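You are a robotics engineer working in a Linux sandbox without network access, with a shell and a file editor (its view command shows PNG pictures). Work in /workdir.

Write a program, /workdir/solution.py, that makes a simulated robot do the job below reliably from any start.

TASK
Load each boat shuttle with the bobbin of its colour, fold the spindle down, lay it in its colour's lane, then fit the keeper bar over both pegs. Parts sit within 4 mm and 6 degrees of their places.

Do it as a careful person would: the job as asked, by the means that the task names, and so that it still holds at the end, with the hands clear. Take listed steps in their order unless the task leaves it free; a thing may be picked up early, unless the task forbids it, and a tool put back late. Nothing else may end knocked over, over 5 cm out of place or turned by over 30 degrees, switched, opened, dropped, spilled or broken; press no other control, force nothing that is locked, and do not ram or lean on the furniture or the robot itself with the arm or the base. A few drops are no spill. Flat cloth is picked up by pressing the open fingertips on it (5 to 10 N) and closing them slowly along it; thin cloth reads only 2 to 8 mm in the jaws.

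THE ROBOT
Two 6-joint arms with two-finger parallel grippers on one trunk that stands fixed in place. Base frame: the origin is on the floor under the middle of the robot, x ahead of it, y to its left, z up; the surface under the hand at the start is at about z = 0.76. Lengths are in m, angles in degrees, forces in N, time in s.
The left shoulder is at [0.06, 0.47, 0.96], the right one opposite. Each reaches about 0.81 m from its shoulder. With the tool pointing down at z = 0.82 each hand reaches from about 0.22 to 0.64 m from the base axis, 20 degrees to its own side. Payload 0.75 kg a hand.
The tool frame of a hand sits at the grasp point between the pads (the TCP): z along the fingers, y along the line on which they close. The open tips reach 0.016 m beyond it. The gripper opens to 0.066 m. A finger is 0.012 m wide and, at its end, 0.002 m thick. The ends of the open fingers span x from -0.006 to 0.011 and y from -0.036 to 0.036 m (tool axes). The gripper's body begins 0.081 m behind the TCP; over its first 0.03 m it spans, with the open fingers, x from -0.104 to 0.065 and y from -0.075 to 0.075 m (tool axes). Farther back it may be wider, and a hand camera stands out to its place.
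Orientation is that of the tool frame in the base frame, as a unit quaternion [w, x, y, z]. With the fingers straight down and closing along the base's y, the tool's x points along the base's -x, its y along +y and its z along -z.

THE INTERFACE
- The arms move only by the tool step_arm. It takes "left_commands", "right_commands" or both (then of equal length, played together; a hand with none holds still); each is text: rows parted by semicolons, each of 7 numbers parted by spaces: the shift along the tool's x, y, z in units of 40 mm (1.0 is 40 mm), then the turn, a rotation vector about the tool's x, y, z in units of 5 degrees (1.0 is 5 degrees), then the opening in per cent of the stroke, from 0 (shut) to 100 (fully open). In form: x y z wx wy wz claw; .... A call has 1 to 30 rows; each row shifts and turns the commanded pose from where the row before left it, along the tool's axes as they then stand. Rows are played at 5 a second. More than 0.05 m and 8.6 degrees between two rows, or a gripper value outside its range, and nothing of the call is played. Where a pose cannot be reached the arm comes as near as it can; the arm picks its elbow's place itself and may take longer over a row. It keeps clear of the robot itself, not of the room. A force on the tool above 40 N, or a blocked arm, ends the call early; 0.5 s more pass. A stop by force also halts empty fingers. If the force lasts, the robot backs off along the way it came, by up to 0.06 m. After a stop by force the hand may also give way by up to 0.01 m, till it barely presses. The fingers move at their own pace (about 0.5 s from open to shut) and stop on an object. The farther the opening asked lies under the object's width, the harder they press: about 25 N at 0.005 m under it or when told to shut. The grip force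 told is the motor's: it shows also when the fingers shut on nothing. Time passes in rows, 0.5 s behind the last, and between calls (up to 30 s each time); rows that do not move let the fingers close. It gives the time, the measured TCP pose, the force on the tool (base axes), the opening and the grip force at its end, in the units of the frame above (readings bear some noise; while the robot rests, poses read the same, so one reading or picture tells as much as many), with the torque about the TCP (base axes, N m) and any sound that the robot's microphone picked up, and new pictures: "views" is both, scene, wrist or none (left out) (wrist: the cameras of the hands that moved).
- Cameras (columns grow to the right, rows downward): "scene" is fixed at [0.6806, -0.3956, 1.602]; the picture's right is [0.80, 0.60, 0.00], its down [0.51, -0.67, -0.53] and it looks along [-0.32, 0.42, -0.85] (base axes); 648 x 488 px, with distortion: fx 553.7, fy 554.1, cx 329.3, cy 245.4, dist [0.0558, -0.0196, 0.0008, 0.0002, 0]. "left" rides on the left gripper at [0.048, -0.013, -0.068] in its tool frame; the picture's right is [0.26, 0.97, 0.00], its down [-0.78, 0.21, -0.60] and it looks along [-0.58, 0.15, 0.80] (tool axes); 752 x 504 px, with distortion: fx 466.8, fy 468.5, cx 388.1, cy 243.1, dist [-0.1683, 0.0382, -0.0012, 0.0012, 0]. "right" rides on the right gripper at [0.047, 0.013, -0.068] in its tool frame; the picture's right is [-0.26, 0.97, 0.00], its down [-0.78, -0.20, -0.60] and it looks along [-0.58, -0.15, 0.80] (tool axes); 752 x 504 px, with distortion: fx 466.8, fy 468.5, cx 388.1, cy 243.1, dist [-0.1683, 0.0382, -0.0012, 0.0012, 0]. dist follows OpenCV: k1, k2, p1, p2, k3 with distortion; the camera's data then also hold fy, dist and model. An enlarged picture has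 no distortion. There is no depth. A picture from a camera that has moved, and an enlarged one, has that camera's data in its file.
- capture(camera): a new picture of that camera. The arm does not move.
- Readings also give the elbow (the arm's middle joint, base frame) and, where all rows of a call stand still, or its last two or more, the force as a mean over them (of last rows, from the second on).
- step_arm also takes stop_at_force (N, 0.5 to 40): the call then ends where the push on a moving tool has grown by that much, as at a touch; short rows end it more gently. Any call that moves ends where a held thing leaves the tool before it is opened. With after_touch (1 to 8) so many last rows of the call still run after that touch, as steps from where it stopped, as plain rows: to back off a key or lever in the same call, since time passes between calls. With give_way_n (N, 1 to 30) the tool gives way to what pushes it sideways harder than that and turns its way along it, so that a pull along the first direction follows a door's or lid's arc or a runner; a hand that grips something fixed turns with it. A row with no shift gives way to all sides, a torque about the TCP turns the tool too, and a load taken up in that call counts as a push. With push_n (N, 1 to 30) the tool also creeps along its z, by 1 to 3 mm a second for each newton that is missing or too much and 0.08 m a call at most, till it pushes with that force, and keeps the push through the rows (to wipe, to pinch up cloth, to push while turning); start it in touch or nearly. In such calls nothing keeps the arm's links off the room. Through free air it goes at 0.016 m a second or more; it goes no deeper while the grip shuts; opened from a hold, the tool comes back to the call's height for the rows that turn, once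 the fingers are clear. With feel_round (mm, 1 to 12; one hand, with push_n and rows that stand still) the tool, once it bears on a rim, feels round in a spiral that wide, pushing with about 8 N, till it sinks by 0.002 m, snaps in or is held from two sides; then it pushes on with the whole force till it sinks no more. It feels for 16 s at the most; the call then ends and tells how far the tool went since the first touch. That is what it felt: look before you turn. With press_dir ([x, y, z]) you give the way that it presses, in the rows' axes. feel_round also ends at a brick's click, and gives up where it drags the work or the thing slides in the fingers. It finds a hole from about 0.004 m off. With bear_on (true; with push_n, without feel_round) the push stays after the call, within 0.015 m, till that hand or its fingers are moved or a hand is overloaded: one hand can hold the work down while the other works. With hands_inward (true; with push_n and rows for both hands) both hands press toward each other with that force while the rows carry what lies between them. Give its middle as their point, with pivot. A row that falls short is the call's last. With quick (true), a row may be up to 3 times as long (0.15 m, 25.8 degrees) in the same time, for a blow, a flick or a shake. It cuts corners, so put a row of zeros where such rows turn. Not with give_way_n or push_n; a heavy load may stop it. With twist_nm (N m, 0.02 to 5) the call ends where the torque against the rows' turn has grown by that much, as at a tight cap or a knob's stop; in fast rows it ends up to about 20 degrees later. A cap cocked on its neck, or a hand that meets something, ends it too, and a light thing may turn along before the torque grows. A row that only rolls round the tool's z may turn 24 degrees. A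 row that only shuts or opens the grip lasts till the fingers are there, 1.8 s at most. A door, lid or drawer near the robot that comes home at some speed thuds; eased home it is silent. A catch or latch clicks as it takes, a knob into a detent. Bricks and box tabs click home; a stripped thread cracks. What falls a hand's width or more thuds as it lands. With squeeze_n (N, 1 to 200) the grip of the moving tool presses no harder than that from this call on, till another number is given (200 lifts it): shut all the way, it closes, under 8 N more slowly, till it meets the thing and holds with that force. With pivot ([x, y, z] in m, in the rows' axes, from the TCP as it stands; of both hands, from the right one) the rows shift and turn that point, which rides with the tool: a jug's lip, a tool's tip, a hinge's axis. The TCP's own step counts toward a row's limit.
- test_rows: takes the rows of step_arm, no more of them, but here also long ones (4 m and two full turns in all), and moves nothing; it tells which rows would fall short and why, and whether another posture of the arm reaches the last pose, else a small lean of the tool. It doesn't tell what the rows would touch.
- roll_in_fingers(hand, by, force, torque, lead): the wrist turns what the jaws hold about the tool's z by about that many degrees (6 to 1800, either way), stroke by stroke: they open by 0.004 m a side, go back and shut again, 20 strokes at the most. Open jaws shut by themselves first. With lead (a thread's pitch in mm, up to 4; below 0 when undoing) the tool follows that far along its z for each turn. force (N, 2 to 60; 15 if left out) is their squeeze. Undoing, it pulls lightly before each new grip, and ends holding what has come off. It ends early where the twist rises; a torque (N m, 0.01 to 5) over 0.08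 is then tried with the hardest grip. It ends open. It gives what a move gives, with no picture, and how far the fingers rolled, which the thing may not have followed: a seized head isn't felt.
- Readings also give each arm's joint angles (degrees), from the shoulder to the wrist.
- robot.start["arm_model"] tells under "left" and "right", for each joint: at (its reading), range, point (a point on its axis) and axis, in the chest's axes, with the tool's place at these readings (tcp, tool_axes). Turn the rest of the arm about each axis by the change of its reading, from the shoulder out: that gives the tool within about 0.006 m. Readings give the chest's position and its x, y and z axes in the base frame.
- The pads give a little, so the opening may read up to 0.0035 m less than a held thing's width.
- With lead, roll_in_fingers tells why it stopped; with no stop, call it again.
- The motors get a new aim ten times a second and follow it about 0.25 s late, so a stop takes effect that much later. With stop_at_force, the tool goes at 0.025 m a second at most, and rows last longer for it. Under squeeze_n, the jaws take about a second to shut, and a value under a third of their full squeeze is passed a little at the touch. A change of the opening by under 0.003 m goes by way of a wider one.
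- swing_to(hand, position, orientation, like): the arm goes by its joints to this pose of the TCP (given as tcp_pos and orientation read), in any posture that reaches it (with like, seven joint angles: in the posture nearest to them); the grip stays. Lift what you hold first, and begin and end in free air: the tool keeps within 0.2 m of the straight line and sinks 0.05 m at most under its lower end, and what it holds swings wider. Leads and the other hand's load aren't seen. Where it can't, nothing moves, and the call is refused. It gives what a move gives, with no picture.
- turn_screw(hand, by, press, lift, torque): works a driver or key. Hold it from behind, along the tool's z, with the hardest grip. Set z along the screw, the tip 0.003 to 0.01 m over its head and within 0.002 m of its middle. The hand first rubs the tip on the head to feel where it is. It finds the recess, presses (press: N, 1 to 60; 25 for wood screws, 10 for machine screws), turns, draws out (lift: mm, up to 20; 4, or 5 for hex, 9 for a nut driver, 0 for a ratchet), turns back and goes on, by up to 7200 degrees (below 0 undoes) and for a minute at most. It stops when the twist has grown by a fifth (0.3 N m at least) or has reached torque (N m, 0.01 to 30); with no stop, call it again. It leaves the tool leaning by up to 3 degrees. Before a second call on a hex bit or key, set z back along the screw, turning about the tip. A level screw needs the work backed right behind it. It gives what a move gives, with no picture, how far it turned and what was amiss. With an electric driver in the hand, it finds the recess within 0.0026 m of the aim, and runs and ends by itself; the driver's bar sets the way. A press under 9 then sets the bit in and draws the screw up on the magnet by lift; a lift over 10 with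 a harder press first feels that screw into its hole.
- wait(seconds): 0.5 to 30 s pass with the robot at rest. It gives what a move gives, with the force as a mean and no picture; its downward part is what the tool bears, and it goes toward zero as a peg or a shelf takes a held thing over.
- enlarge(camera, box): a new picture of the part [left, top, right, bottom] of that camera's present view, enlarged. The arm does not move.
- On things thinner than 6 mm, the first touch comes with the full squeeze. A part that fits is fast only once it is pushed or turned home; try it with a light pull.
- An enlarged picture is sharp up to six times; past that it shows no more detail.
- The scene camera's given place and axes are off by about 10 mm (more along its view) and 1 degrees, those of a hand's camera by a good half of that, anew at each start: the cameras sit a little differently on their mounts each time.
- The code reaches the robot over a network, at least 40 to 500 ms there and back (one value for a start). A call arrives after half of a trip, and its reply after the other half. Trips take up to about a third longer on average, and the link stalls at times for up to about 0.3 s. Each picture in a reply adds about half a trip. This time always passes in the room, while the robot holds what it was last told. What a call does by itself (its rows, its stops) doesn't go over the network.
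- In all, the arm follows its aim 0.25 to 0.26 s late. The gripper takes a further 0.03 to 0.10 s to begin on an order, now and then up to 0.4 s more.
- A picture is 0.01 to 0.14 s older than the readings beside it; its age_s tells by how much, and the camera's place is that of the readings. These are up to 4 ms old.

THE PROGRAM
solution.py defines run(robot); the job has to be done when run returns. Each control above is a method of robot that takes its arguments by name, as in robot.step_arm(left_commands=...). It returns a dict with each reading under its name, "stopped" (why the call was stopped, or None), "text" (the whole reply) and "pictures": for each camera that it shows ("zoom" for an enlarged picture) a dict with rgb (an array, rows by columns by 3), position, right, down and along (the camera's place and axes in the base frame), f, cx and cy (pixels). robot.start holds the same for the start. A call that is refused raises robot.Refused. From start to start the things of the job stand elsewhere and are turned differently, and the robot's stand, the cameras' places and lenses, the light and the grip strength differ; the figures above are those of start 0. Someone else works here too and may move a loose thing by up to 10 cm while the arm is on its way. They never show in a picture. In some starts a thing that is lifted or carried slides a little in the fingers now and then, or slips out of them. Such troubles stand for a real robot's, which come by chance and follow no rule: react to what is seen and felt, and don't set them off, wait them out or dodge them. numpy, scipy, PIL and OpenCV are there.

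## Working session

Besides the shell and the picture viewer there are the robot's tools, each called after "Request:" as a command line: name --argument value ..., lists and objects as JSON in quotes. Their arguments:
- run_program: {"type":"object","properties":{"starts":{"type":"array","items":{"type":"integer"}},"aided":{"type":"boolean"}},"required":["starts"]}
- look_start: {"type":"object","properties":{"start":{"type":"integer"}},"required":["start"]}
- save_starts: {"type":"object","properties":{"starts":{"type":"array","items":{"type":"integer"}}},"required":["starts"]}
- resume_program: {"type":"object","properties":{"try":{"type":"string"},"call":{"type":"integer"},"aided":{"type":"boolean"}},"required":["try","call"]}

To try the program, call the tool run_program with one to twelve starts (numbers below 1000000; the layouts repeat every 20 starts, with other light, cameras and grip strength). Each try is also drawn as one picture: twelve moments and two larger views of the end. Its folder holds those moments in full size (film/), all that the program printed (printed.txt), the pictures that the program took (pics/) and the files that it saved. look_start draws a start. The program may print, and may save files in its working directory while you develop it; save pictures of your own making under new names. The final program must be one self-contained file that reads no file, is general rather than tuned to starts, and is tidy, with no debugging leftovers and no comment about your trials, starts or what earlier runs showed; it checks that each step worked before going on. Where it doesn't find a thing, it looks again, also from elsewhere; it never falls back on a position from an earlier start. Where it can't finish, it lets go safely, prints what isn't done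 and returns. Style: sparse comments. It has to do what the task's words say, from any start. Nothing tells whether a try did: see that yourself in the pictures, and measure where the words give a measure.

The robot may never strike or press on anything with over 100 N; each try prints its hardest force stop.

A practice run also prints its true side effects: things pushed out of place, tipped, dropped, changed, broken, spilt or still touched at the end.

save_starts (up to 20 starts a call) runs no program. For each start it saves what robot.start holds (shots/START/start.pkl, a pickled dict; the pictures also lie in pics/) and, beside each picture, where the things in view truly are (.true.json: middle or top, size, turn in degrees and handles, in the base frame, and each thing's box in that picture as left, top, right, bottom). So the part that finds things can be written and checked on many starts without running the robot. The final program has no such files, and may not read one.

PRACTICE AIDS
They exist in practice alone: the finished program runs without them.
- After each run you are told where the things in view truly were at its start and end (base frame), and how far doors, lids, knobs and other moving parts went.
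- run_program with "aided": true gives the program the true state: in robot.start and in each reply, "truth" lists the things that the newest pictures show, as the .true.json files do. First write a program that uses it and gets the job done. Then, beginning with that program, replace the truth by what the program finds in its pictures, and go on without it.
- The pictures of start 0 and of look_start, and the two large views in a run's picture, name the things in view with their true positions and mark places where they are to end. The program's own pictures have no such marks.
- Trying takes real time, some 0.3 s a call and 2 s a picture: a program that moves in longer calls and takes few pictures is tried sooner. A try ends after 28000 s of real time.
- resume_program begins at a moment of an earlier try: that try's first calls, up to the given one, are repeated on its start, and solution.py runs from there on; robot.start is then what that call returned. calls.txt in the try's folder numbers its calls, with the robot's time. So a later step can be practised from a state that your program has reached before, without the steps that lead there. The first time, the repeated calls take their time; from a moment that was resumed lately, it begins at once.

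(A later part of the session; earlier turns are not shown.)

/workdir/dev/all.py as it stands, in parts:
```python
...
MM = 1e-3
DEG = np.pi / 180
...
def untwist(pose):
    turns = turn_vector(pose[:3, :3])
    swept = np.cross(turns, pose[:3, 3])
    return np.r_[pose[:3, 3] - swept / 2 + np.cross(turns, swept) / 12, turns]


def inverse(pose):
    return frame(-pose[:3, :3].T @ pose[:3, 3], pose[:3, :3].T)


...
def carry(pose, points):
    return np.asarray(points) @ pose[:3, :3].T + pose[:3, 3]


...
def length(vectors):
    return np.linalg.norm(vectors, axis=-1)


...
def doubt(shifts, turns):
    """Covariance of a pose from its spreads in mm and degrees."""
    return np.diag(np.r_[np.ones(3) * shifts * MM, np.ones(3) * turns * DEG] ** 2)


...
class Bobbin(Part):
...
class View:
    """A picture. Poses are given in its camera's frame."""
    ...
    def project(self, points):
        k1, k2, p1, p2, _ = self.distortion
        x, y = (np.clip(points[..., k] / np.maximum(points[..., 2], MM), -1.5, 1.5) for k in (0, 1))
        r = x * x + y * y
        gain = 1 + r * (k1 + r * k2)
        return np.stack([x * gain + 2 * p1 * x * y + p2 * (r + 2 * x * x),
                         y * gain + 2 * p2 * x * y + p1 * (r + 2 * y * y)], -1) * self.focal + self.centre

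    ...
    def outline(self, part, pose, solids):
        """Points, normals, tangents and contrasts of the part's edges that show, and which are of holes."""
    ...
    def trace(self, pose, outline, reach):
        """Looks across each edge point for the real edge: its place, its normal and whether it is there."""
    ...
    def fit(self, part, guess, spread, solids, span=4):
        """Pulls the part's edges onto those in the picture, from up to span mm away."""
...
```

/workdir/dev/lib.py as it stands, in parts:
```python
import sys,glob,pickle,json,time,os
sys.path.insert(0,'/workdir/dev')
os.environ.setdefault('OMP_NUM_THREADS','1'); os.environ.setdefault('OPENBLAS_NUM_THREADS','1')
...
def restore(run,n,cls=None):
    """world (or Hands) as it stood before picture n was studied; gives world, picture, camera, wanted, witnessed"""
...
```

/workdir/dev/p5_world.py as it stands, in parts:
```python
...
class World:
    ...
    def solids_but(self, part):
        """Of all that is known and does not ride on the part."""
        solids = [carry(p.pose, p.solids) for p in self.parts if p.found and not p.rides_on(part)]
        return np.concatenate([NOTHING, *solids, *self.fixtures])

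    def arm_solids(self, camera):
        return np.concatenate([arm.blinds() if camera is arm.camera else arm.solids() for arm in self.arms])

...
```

View /workdir/v/a.png

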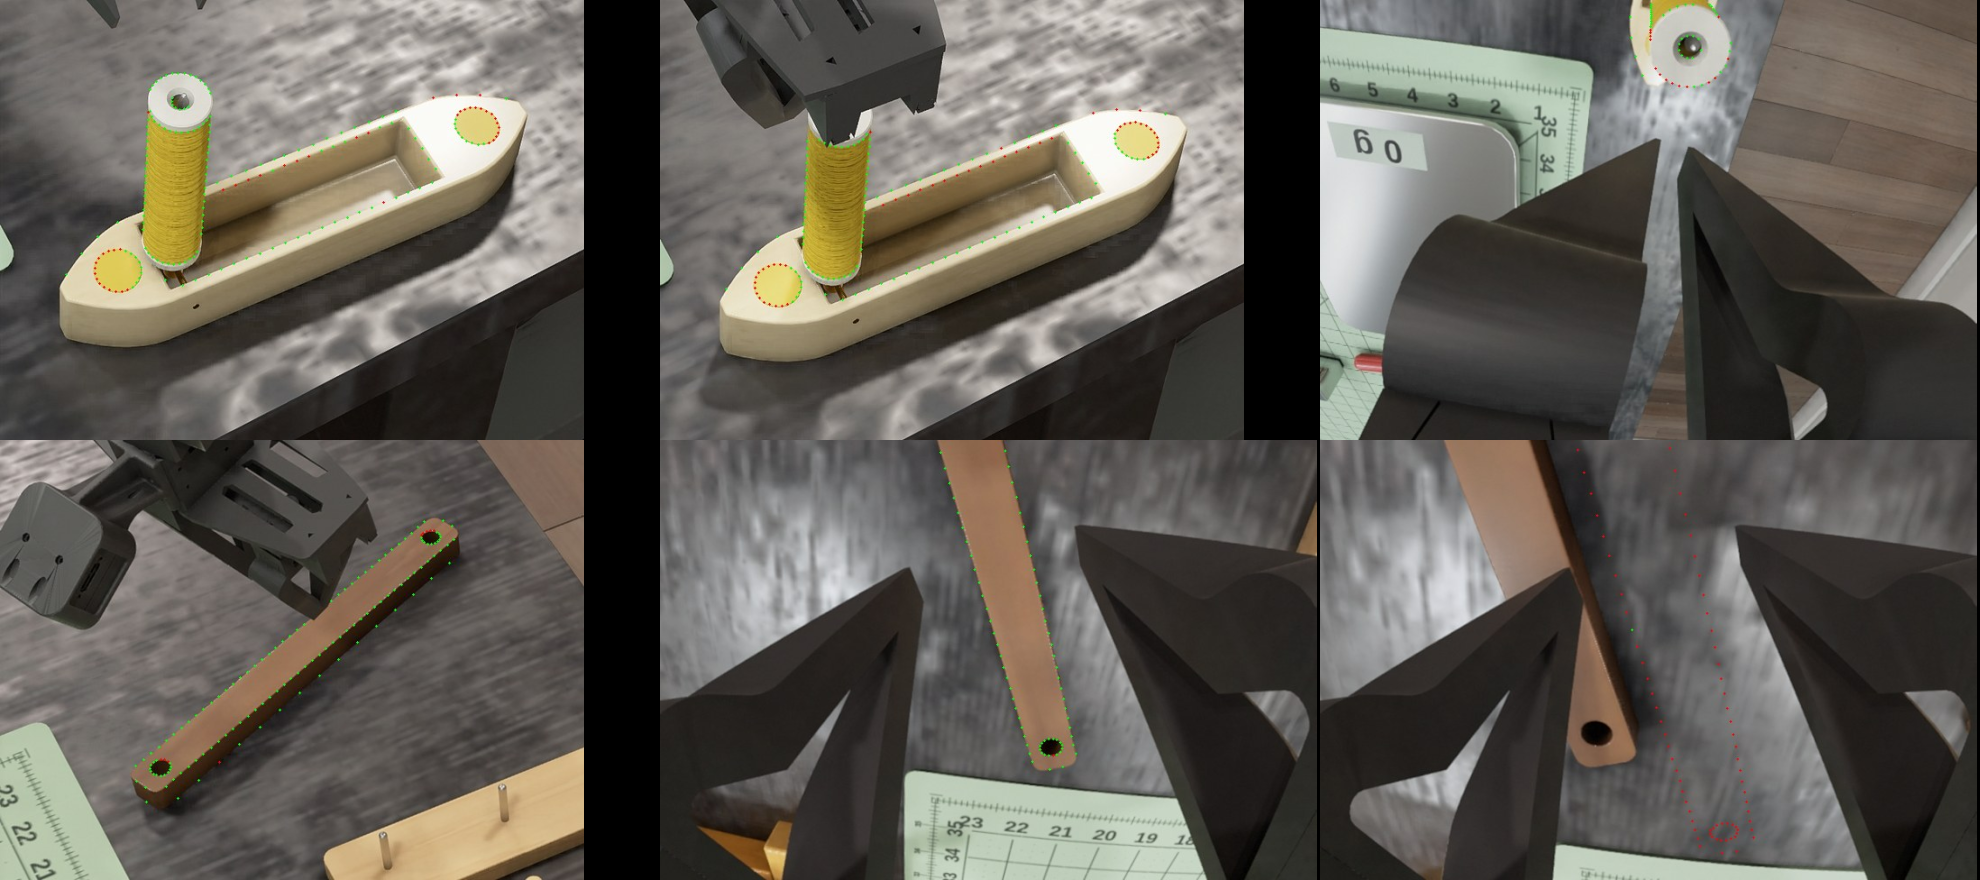

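```bash
cd /workdir; cat > /tmp/q.py <<'E'
import sys; sys.path.insert(0,'/workdir/dev')
from lib import *
w,pic,cam,wanted,wit=restore('017_start55',240); b=w.shuttles['yellow']; v=View(pic,cam,w.arm_solids(cam))
exp=inverse(cam.pose)@b.pose; so=carry(inverse(cam.pose),np.concatenate([w.arm_solids(cam),w.solids_but(b),carry(w.bobbins['yellow'].pose,Bobbin.solids)]))
sc=v.focal[0]*MM/length(exp[:3,3]); print('scale',sc)
for sp in (doubt(1,.5),doubt(10,3)):
    s=v.fit(b,exp,sp,so); print(s.hits,s.share,untwist(inverse(exp)@s.pose)/np.repeat([MM,DEG],3))
    o=v.outline(b,s.pose,so); px,ac,th=v.trace(s.pose,o,6); uv=v.project(carry(s.pose,o[0])); print(np.round(((px-uv)*ac).sum(1)/sc,2))
im=v.rgb[:,:,::-1]*255; u=uv[:24].mean(0).astype(int); u2=uv[24:48].mean(0).astype(int)
cv2.imwrite('/workdir/v/a.png',np.hstack([cv2.resize(im[q[1]-50:q[1]+50,q[0]-50:q[0]+50],None,fx=5,fy=5,interpolation=0) for q in (u,u2)]))
E
python3 /tmp/q.py
```

```text
scale 2.811649197088339
70 0.625 [ 0.01  0.05 -0.11 -0.08  0.08  0.03]
[ 0.11  0.16  0.15  0.18  0.24  0.26  0.32  0.34  0.35  0.38  0.41  0.46  0.46  0.44  0.4   0.37  0.38  0.36  0.31  0.26  0.16  0.12  0.1   0.11  0.47  0.48  0.42  0.44  0.34  0.34  0.31  0.29  0.23  0.15  0.12  0.07
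  0.07  0.12  0.04  0.1   0.22  0.24  0.28  0.34  0.39  0.46  0.49  0.47 -0.04  0.08  0.08 -0.01 -0.02  0.13  0.08  0.19  0.64  0.41  0.17  0.16  0.23  0.27  0.25  0.26  0.23  0.29  0.49  0.43  0.41 -0.04 -0.04 -0.03
 -0.04 -0.05 -0.04 -0.01 -0.01 -0.01 -0.03 -0.01 -0.02 -0.03  0.    0.03  0.13  0.26 -0.03 -0.07 -0.08 -0.07 -0.11 -0.12 -0.14 -0.14 -0.22 -0.14 -0.13 -0.11 -0.13 -0.38 -0.42 -0.62 -0.13 -0.12 -0.14 -0.15 -0.19 -0.17
 -0.05 -0.11 -0.19 -0.05]
68 0.6071428571428571 [-0.16 -0.2   0.25 -0.2   0.12  0.05]
[ 0.16  0.21  0.2   0.22  0.27  0.28  0.33  0.33  0.33  0.34  0.35  0.4   0.39  0.38  0.35  0.33  0.36  0.35  0.3   0.27  0.19  0.15  0.15  0.16  0.47  0.47  0.43  0.44  0.35  0.34  0.31  0.29  0.23  0.15  0.12  0.07
  0.07  0.12  0.05  0.11  0.23  0.25  0.29  0.34  0.38  0.45  0.48  0.46 -0.05  0.08  0.07  0.   -0.01  0.08  0.08  0.19  0.64  0.41  0.17  0.17  0.24  0.27  0.27  0.27  0.24  0.29  0.5   0.44  0.42 -0.04 -0.04 -0.03
 -0.04 -0.05 -0.04 -0.   -0.01 -0.01 -0.02 -0.01 -0.01 -0.02  0.01  0.03  0.14  0.27 -0.02 -0.06 -0.07 -0.06 -0.1  -0.11 -0.13 -0.13 -0.21 -0.13 -0.11 -0.1  -0.11 -0.36 -0.4  -0.61 -0.12 -0.11 -0.13 -0.13 -0.17 -0.16
 -0.04 -0.12 -0.21 -0.09][ WARN:0@0.743] global loadsave.cpp:1063 imwrite_ Unsupported depth image for selected encoder is fallbacked to CV_8U.
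```

View /workdir/v/a.png

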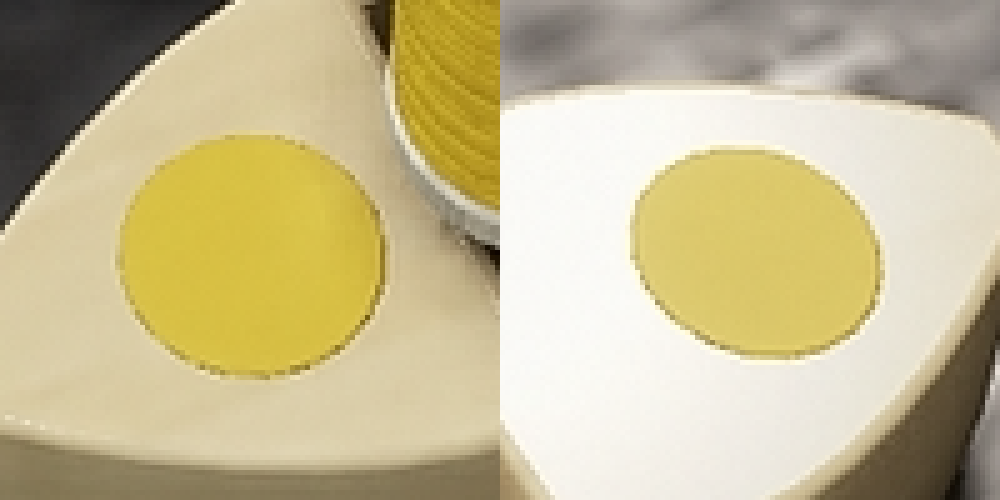

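```bash
cd /workdir; ls; cat mk.sh; wc -l dev/p*.py
```

```text
__pycache__
dev
dev_backup_009
dev_backup_012
dev_backup_013
dev_backup_015
mk.sh
pics
runs
shots
solution.py
start0
tmp
v
#!/bin/sh
# mk.sh [final]
cd /workdir
if [ "$1" = final ]; then cat dev/p[0-9]_*.py | grep -v '^ *note(' > solution.py; else cat dev/p[0-9]_*.py dev/dbg.py $1 > solution.py; fi
python3 -m py_compile solution.py && wc -l solution.py
  184 dev/p1_base.py
  379 dev/p2_parts.py
  191 dev/p3_view.py
  269 dev/p4_arm.py
  207 dev/p5_world.py
   52 dev/p6_plan.py
  347 dev/p7_job.py
  221 dev/p8_steps.py
   15 dev/plot.py
 1865 total
```

```bash
cd /workdir; cat dev/p1_base.py dev/p2_parts.py
```

```text
"""Loads three boat shuttles, lays them in their lanes and fits the keeper bar.

One Kalman filter holds the calibration of arms and cameras and the pose of every
part. It is fed by fitting the parts' edges to the pictures.
"""
import itertools
from collections import Counter, namedtuple
from contextlib import suppress

import cv2
import numpy as np
from scipy.linalg import block_diag
from scipy.ndimage import gaussian_filter1d
from scipy.spatial import ConvexHull
from scipy.spatial.transform import Rotation

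MM = 1e-3
DEG = np.pi / 180
TABLE = 0.76
TRIES = 6
X, Y, Z = np.eye(3)
DICE = np.random.default_rng(0)


class Setback(Exception):
    """A step did not work."""


# ---------------------------------------------------------------- geometry

def turn(vector):
    return cv2.Rodrigues(np.asarray(vector, float))[0]


def turn_vector(rotation):
    return Rotation.from_matrix(rotation).as_rotvec()


def frame(position=(0, 0, 0), rotation=np.eye(3)):
    pose = np.eye(4)
    pose[:3, :3], pose[:3, 3] = rotation, position
    return pose


def shift(x=0.0, y=0.0, z=0.0):
    return frame(np.array([x, y, z]) * MM)


def spin(vector):
    return frame(rotation=turn(vector))


def twists(sixes):
    """Poses reached by screw motions, each given as shift and turn."""
    shifts, turns = sixes[:, :3], sixes[:, 3:]
    angles = length(turns)[:, None] + 1e-4
    swept = np.cross(turns, shifts)
    poses = np.tile(np.eye(4), (len(sixes), 1, 1))
    poses[:, :3, :3] = Rotation.from_rotvec(turns).as_matrix()
    poses[:, :3, 3] = (shifts + swept * (1 - np.cos(angles)) / angles ** 2
                       + np.cross(turns, swept) * (angles - np.sin(angles)) / angles ** 3)
    return poses


def twist(six):
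    return twists(six[None])[0]


def untwist(pose):
    turns = turn_vector(pose[:3, :3])
    swept = np.cross(turns, pose[:3, 3])
    return np.r_[pose[:3, 3] - swept / 2 + np.cross(turns, swept) / 12, turns]


def inverse(pose):
    return frame(-pose[:3, :3].T @ pose[:3, 3], pose[:3, :3].T)


def adjoint(pose):
    rotation = pose[:3, :3]
    return np.block([[rotation, np.cross(pose[:3, 3], rotation.T).T], [np.zeros((3, 3)), rotation]])


def carry(pose, points):
    return np.asarray(points) @ pose[:3, :3].T + pose[:3, 3]


def gap(goal, pose):
    """Shift and turn, in the base axes, that lead from pose to goal."""
    return np.r_[goal[:3, 3] - pose[:3, 3], turn_vector(goal[:3, :3] @ pose[:3, :3].T)]


def raised(pose, height):
    return shift(z=height) @ pose


def length(vectors):
    return np.linalg.norm(vectors, axis=-1)


def unit(vectors):
    return vectors / (length(vectors)[..., None] + 1e-12)


def heading(vector):
    return np.arctan2(vector[1], vector[0])


def pointing(azimuth, tilt=0.0):
    """Tool axes for fingers that point down and lean by tilt towards the azimuth."""
    return spin(Z * azimuth) @ spin(-Y * tilt) @ spin(Y * np.pi)


def doubt(shifts, turns):
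    """Covariance of a pose from its spreads in mm and degrees."""
    return np.diag(np.r_[np.ones(3) * shifts * MM, np.ones(3) * turns * DEG] ** 2)


def seen_from(pose, spread):
    """The covariance of a frame, for another that rides on it at pose."""
    return adjoint(inverse(pose)) @ spread @ adjoint(inverse(pose)).T


def ramp(values, zero, one):
    return np.clip((values - zero) / (one - zero), 0, 1)


# ---------------------------------------------------------------- convex solids of eight corners

FACES = [(0, 1, 2), (4, 5, 6), (0, 1, 4), (2, 3, 6), (0, 2, 4), (1, 3, 5)]
NOTHING = np.zeros((0, 8, 3))


def wedge(low, high):
    """Solid between two level rectangles, each (x0, x1, y0, y1, z) in mm."""
    return np.array([(end[i], end[2 + j], end[4]) for i in (0, 1) for j in (0, 1) for end in (low, high)]) * MM


def block(x0, x1, y0, y1, z0, z1):
    return wedge((x0, x1, y0, y1, z0), (x0, x1, y0, y1, z1))


def taper(x0, half0, x1, half1, height):
    return np.array([(x, side * half, z) for x, half in ((x0, half0), (x1, half1)) for side in (-1, 1) for z in (0, height)]) * MM


def post(x, radius, z0, z1):
    return block(x - radius, x + radius, -radius, radius, z0, z1)


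def planes(solids):
    a, b, c = np.moveaxis(solids[:, FACES], 2, 0)
    normals = unit(np.cross(b - a, c - a))
    normals *= np.sign(np.sum((a - solids.mean(1, keepdims=True)) * normals, -1, keepdims=True))
    return normals, np.sum(normals * a, -1)


def skin(solids, step=9 * MM):
    """Points all over the surfaces of the solids."""
    points = []
    for solid in solids:
        marks = [np.linspace(0, 1, int(length(solid[k] - solid[0]) / step) + 2) for k in (4, 2, 1)]
        grid = np.array(list(itertools.product(*marks)))
        grid = grid[((grid == 0) | (grid == 1)).any(1)]
        shares = [np.where(corner, grid, 1 - grid).prod(1) for corner in itertools.product((0, 1), repeat=3)]
        points.append(np.transpose(shares) @ solid)
    return np.concatenate(points)


def room(points, solids):
    """Least distance of the points from the solids; below zero if one is inside."""
    normals, offsets = planes(solids)
    heights = (points @ normals.reshape(-1, 3).T - offsets.ravel()).reshape(len(points), len(solids), 6)
    return heights.max(2).min(initial=1.0)


def hidden(eye, points, solids):
    normals, offsets = planes(solids)
    rays = points - eye
    rates = (rays @ normals.reshape(-1, 3).T).reshape(len(points), len(solids), 6) + 1e-12
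    meets = (offsets - normals @ eye) / rates
    enters = np.where(rates < 0, meets, 0).max(2)
    leaves = np.minimum(np.where(rates > 0, meets, 1).min(2), 1 - MM / length(rays)[:, None])
    return (enters < leaves).any(1)


# ---------------------------------------------------------------- the filter

class Belief:
    """Joint covariance of all estimated frames."""

    def __init__(self):
        self.nodes = []
        self.covariance = np.zeros((0, 0))

    def enrol(self, node, spread):
        self.nodes.append(node)
        self.covariance = block_diag(self.covariance, spread)
        return slice(len(self.covariance) - 6, len(self.covariance))

    def relation(self, node, origin):
        """Pose of node seen from origin, and its change (in node's axes) with the state."""
        if origin is None:
            return node.pose, adjoint(inverse(node.pose)) @ node.sway()
        return inverse(origin.pose) @ node.pose, adjoint(inverse(node.pose)) @ (node.sway() - origin.sway())

    def spread(self, node, origin):
        change = self.relation(node, origin)[1]
        return change @ self.covariance @ change.T

    def surprise(self, node, origin, seen, weight):
        expected, change = self.relation(node, origin)
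        rows, miss = weight @ change, weight @ untwist(inverse(expected) @ seen)
        return miss @ np.linalg.solve(rows @ self.covariance @ rows.T + np.eye(6), miss)

    def observe(self, node, origin, seen, weight):
        """Iterated update with a measured pose; weight is the root of its information."""
        total = np.zeros(len(self.covariance))
        for _ in range(3):
            expected, change = self.relation(node, origin)
            rows, miss = weight @ change, weight @ untwist(inverse(expected) @ seen)
            gain = np.linalg.solve(rows @ self.covariance @ rows.T + np.eye(6), rows @ self.covariance).T
            step = gain @ (miss + rows @ total) - total
            total += step
            for other in self.nodes:
                other.correct(step[other.slot])
        kept = np.eye(len(total)) - gain @ rows
        self.covariance = kept @ self.covariance @ kept.T + gain @ gain.T + np.diag((0.04 * total) ** 2)


class Node:
    """A frame whose place on its parent is estimated."""

    def __init__(self, belief, spread, parent=None, local=np.eye(4)):
        self.belief, self.parent, self.local = belief, parent, local
        self.slot = belief.enrol(self, spread)

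    @property
    def pose(self):
        return self.local if self.parent is None else self.parent.pose @ self.local

    def sway(self):
        """Twist of this frame, in the base axes, per unit of each state."""
        change = np.zeros((6, len(self.belief.covariance))) if self.parent is None else self.parent.sway()
        change[:, self.slot] += self.own_sway()
        return change

    def own_sway(self):
        return adjoint(self.pose)

    def correct(self, error):
        self.local = self.local @ twist(error)

    def loosen(self, spread):
        self.belief.covariance[self.slot, self.slot] += spread

    def reset(self, parent, local, spread):
        self.parent, self.local = parent, local
        self.belief.covariance[self.slot] = self.belief.covariance[:, self.slot] = 0
        self.loosen(spread)

    def attach(self, parent, spread):
        """From now on the frame rides on parent."""
        mapping = np.eye(len(self.belief.covariance))
        self.local, mapping[self.slot] = self.belief.relation(self, parent)
        self.belief.covariance = mapping @ self.belief.covariance @ mapping.T
        self.parent = parent
        self.loosen(spread)

    def rides_on(self, node):
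        return self is node or self.parent is not None and self.parent.rides_on(node)


# ---------------------------------------------------------------- the parts, in mm from the bottom centre

COLOURS = ("yellow", "teal", "purple")
HALF_TURNS = (np.eye(4), spin(Z * np.pi))
CONTRASTS = {"teal": (-1, .5, .5), "purple": (.4, -1, .6), "yellow": (.3, .7, -1),
             "dark": (-.33, -.34, -.33), "white": (.1, .1, .8), "any": (0, 0, 0), "hole": (-.33, -.34, -.33)}


def ring(x, z, radius, count=24):
    angles = np.arange(count) * 2 * np.pi / count
    normals = np.c_[np.cos(angles), np.sin(angles), np.zeros(count)]
    return np.array([x, 0, z]) + radius * normals, normals, np.cross(Z, normals)


def border(centre, half_x, half_y, step=5, corner=2):
    points, normals = [], []
    for normal, distance, half in ((X, half_x, half_y), (-X, half_x, half_y), (Y, half_y, half_x), (-Y, half_y, half_x)):
        count = max(1, round(2 * (half - corner) / step))
        places = ((np.arange(count) + 0.5) / count * 2 - 1) * (half - corner)
        points.append(centre + normal * distance + np.outer(places, np.cross(Z, normal)))
        normals.append(np.tile(normal, (count, 1)))
    normals = np.concatenate(normals)
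    return np.concatenate(points), normals, np.cross(Z, normals)


def flanks(x, radius, z0, z1, count, eye):
    """Outline of an upright rod as seen from the eye."""
    towards = (eye - X * x) * (1, 1, 0)
    share = min(radius / length(towards), 0.99)
    sides = [side * np.cross(Z, unit(towards)) * np.sqrt(1 - share ** 2) + unit(towards) * share for side in (1, -1)]
    normals = np.repeat(sides, count, 0)
    heights = np.tile(np.linspace(z0, z1, count), 2)
    return X * x + np.outer(heights, Z) + radius * normals, normals, np.tile(Z, (2 * count, 1))


def facing(edge, eye):
    return np.sum(unit(eye - edge[0]) * edge[1], 1)


def lattice(xs, ys, zs):
    return np.array(list(itertools.product(xs, ys, zs)), float)


def pinch(x, depth, azimuth, tilt):
    """Grasp whose fingertips reach down to the given height on the part's middle line."""
    return shift(x, 0, depth + 6 * abs(np.sin(tilt * DEG))) @ pointing(azimuth * DEG, tilt * DEG) @ shift(z=-16)


class Part(Node):
    """edges(eye) yields (edge, what is stronger inside it, which of its points show);
    probes() yields (points, tint, weight), where a weight below zero asks for another tint;
    grasps() yields (penalty, tool pose); play is the covariance of a move that goes unnoticed.
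    lying is its pose over a spot on the table, and rests are those in which it may be found."""
    lying = np.eye(4)
    rests = flips = ends = (np.eye(4),)
    quarter, quarters = 0, (0,)
    round = holed = False
    least_share = 0.6
    free_play = doubt((6, 6, 2), (2, 1, 4))

    def __init__(self, belief, colour=None):
        super().__init__(belief, doubt(0, 0))
        self.colour = colour
        self.placed, self.missed, self.losses = False, False, 0
        self.name = f"{colour or ''} {type(self).__name__.lower()}".strip()
        self.skin = skin(self.solids)
        self.play = self.free_play

    @property
    def edge_count(self):
        eye = np.array([99, 200, 600]) @ self.lying[:3, :3]
        return sum(np.broadcast_to(shown, len(edge[0])).sum() for edge, _, shown in self.edges(eye))

    @property
    def found(self):
        return self.placed and getattr(self.parent, "found", True)

    def lose(self):
        self.placed, self.losses = False, self.losses + 1

    def lookalikes(self):
        """Moves that change the picture too little for the tints to tell."""
        return []

    def without_spin(self, pose, like):
        """A round part has no turn about its axis, so that is taken from like."""
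        if not self.round:
            return pose
        least = Rotation.align_vectors([pose[:3, 2]], [like[:3, 2]])[0].as_matrix()
        return frame(pose[:3, 3], least @ like[:3, :3])


class Beam(Part):
    """A long part. After a fall it may lie rolled over by some quarter turns.
    Within leeway of its seat, the rack leaves it no other way to rest than seated."""

    def rolled(self, angle):
        lift = np.abs([np.sin(angle * DEG), np.cos(angle * DEG)]) @ self.section / 2
        return shift(z=lift) @ spin(X * angle * DEG) @ shift(z=-self.section[1] / 2)

    lying = property(lambda self: self.rolled(90 * self.quarter))
    rests = property(lambda self: [raised(self.lying, height) for height in (self.levels if self.losses else (0,))])
    flips = property(lambda self: [inverse(self.lying) @ half @ self.lying for half in HALF_TURNS])
    width = property(lambda self: self.section[self.quarter % 2])
    height = property(lambda self: self.section[1 - self.quarter % 2])
    opening = property(lambda self: max(self.width + 12, 40))

    def toppling(self):
        """Its pose on an edge, from which it falls a quarter turn back."""
        return self.rolled(90 * self.quarter - min(np.arctan2(self.width, self.height) / DEG + 10, 54))

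    def grasps(self):
        bites = [8] if self.quarter else [self.bite, 8]
        for x, tilt, azimuth, bite in itertools.product((0, -26, 26, -50, 50), (0, -10, 10, -20, 20, -28), (0, 180), bites):
            yield (abs(tilt) / 3 + (x / 12) ** 2 + 15 * bites.index(bite),
                   inverse(self.lying) @ pinch(x, self.height - bite, azimuth, tilt))

    def own(self, points):
        """Points given over the spot that it lies on, in its own frame."""
        return carry(inverse(self.lying), points * MM) / MM

    def blank_probes(self, tint, depth, margin):
        """For a plain body: probes at a depth under its top, and others by a margin beside it."""
        along, ends = np.linspace(-0.7, 0.7, 7) * self.half, np.array([-1, 1])
        inside, outside = (self.height - depth,), (self.height - 7,)
        yield self.own(np.r_[lattice(along, ends * self.width / 4, inside), lattice(ends * (self.half - 7), (-2, 2), inside)]), tint, 1
        yield self.own(np.r_[lattice(along, ends * (self.width / 2 + margin), outside),
                             lattice(ends * (self.half + margin), (-4, 4), outside)]), tint, -1


class Shuttle(Beam):
    solids = np.array([block(-61, 51, 14.5, 18, 0, 26), block(-61, 51, -18, -14.5, 0, 26), block(-70, -61, -18, 18, 0, 26),
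                       block(51, 70, -18, 18, 0, 26), block(-61, 51, -14.5, 14.5, 0, 4),
                       taper(70, 18, 95, 5, 26), taper(-95, 5, -70, 18, 26)])
    half, section, bite = 95, (36, 26), 15
    levels, quarters, leeway = (0, 15), (0, 1, 2), (4, 4, 3.5)
    hinge = shift(-52, 0, 16)

    def edges(self, eye):
        deck_shows = unit(eye - 26 * Z)[2] > 0.2
        for x in (-74, 74):
            yield ring(x, 26.4, 8.1), self.colour, deck_shows
        yield border((-5.05, 0, 26), 55.25, 14), "dark", deck_shows
        xs = np.r_[np.arange(2, 55, 6), 66, 75, 83, 91]
        widths = np.r_[np.full(9, 17.9), 17.5, 15.05, 11.3, 6]
        slopes = np.r_[np.zeros(9), .16, .37, .56, .72]
        for end, side, z in itertools.product((1, -1), (1, -1), (26, 0) if self.quarter else (26,)):
            normals = unit(np.c_[end * slopes, np.full(len(xs), side), 0 * xs])
            edge = np.c_[end * xs, side * widths, np.full(len(xs), z)], normals, np.cross(Z, normals)
            front = facing(edge, eye)
            yield edge, "any", (front > 0.03) | ((eye[2] - z) * (z - 13) > 0) if self.quarter else front < -0.03

    def probes(self):
        if self.quarter:
            yield from self.blank_probes("pale", 0, 9)
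            yield self.own(lattice((-77, -71, 71, 77), (-3, 3), (self.height,))), self.colour, -1
            return
        for x in (-74, 74):
            yield np.r_[ring(x, 26, 2, 2)[0], ring(x, 26, 5.5, 6)[0]], self.colour, 1
            yield ring(x, 26, 11, 8)[0], self.colour, -0.7
        yield np.r_[lattice((-88, -63, 57, 88), (0,), (26,)), lattice((-45, -15, 15, 45), (-16, 16), (26,))], "wood", 0.7


class Spindle(Part):
    """Its frame lies in the hinge, with z along the rod."""
    solids = np.array([post(0, 2, 10, 98)])
    free_play = doubt(0.05, (0.05, 12, 0.05))
    tip, collar, least_share = 98, 12, 0.85

    @property
    def angle(self):
        """Degrees from upright; 90 is folded down."""
        return turn_vector(self.local[:3, :3])[1] / DEG

    def seats(self):
        return [shift(z=self.collar) @ spin(Z * azimuth * DEG) for azimuth in range(0, 360, 20)]

    def set_angle(self, angle, spread):
        self.reset(self.parent, Shuttle.hinge @ spin(Y * angle * DEG), doubt(0.05, (0.05, spread, 0.05)))

    def lookalikes(self, angles=np.arange(0, 55, 2.5)):
        return [spin(Y * (angle - self.angle) * DEG) for angle in angles]

    def edges(self, eye):
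        yield flanks(0, 1.95, 18, 92, 24, eye), "any", True

    def probes(self):
        return []


class Bobbin(Part):
    solids = np.array([post(0, 10, 0, 84)])
    rests = (shift(z=11), shift(z=10.5) @ spin(Y * np.pi / 2), shift(z=25) @ spin(Y * np.pi / 2))
    round = True
    free_play, threaded_play = doubt(4, (4, 4, 0)), doubt((0.5, 0.5, 3), (0.5, 0.5, 0))
    ends = np.eye(4), shift(z=84) @ spin(Y * np.pi)
    width = 20
    opening = property(lambda self: 44 if abs(self.pose[2, 2]) > 0.7 else 33)

    def lookalikes(self):
        swings = self.parent.lookalikes(range(0, 91, 10)) if isinstance(self.parent, Spindle) else []
        return [inverse(self.local) @ swing @ self.local for swing in swings]

    def grasps(self):
        """Near either end, with the fingers slanting towards the other."""
        for tilt, azimuth, short in itertools.product((20, 30, 40, 50, 60, 70), range(0, 360, 20), (4, 10, 13)):
            grasp = shift(z=62) @ pointing(azimuth * DEG, tilt * DEG) @ shift(z=-short)
            for end in self.ends:
                yield (tilt - 20) / 4 + short - 4, end @ grasp

    def edges(self, eye):
        yield flanks(0, 10.2, 8, 76, 18, eye), self.colour, True
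        for end, outwards in ((0, -1), (84, 1)):
            slant = unit(eye - Z * end)[2] * outwards
            rim, neck = ring(0, end - 0.15 * outwards, 10.3, 32), ring(0, end - 3.65 * outwards, 10.2, 32)
            front = facing(rim, eye)
            if slant > 0.15:
                yield rim, "white", front < -0.1
                yield neck, "not " + self.colour, front > 0.15
            else:
                yield neck, self.colour, front > 0.15
            if slant > 0.6:
                yield ring(0, end - 1.55 * outwards, 2.9, 12), "dark", True

    def probes(self):
        yield lattice((7,), (-6.5, 0, 6.5), (10, 25, 42, 59, 72)), self.colour, 1
        yield lattice((0,), (-14, 14), (10, 25, 42, 59, 74)), self.colour, -0.8
        yield np.r_[lattice((-5, 5), (-5, 5), (84,)), lattice((11,), (-3, 3), (-3,))], self.colour, -1
        yield lattice((-5, 5), (-5, 5), (84,)), "white", 0.8


class Rack(Part):
    lanes = {"purple": -56, "yellow": 0, "teal": 56}
    pegs = (-97, 97)
    free_play = doubt((6, 6, 0.5), (0.3, 0.3, 3))
    floor, shoulder = 10, 39
    margins = lattice((-100, -85, 85, 100), (-90, -50, 50, 90), (17,))
    solids = np.array([block(-110, 110, -104, 104, 0, 16.5)]
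                      + [post(x, *size) for x in pegs for size in ((8, 17, 39), (4, 39, 59))])

    def seats(self, part):
        """Where a shuttle or the bar belongs, either way round."""
        seat = shift(self.lanes[part.colour], 0, self.floor) @ spin(Z * np.pi / 2) if part.colour else shift(z=self.shoulder)
        return [seat @ half for half in HALF_TURNS]

    def edges(self, eye):
        for colour, x in self.lanes.items():
            for y in (-100.5, 100.5):
                yield border((x, y, 17.3), 18, 2.5), colour, True
            rim = border((x, 0, 17), 19, 96.2, 8, 4)
            yield rim, "dark", facing(rim, eye) < -0.2
            felt, normals, tangents = border((x, 0, 10.3), 15.9, 93.1, 8, 5)
            covered = np.sum((eye - felt) * normals, 1) * 6.7 / max(eye[2] - 10.3, 1) - 3.1
            yield (felt - normals * np.maximum(covered, 0)[:, None], normals, tangents), colour, True
        outline = border((0, 0, 17), 110, 104, 8, 7)
        yield outline, "any", facing(outline, eye) < -0.03
        for x in self.pegs:
            yield flanks(x, 7.9, 20, 36, 4, eye), "any", True
            yield flanks(x, 3.9, 44, 55, 4, eye), "any", True

    def probes(self):
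        laid = [node.colour for node in self.belief.nodes if node.parent is self and isinstance(node, Shuttle)]
        for colour, x in self.lanes.items():
            felt, dots = lattice((x - 9, x + 9), (-85, -40, 0, 40, 85), (12,)), lattice((x - 3, x + 3), (-77, -71, 71, 77), (36,))
            yield dots if colour in laid else felt, colour, 1
            yield lattice((x - 13, x + 13), (-100.5, 100.5), (17,)), colour, 1
            yield np.r_[lattice((x - 23, x + 23), (-80, 80), (17,)), lattice((x,), (-108, 108), (17,))], colour, -1
        yield lattice((-104, -82, -28, 28, 82, 104), (-97, -45, 45, 97), (17,)), "wood", 0.7


class Bar(Beam):
    solids = np.array([block(-110, 110, -10, 10, 0, 14)])
    half, section, bite, holed = 110, (20, 14), 11, True
    levels, quarters, leeway = (0, 18, 36), (0, 1), (9, 7, 7)
    threaded_play = doubt(0.8, (1.5, 0.4, 0.4))

    def lookalikes(self):
        heights = (0,) if self.parent is None else (-4, 0, 4)
        return [] if isinstance(self.parent, Rack) else [shift(x, 0, z) for x in (-6, -3, 0, 3, 6) for z in heights]

    def edges(self, eye):
        for x, z in itertools.product(Rack.pegs, (0, 14)):
            yield ring(x, z, 4.9, 16), "hole", unit(eye - (x, 0, z))[2] * np.sign(z - 7) > 0.2 and not isinstance(self.parent, Rack)
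        for z, step, least in ((self.height - 0.2, 5, -1), (0.2, 14, 0.15)):
            points, *directions = border((0, 0, z), 110, self.width / 2, step, 4)
            edge = self.own(points), *(directions @ self.lying[:3, :3])
            yield edge, "any", facing(edge, eye) > least

    def probes(self):
        return self.blank_probes("brown", 4, 16)
```

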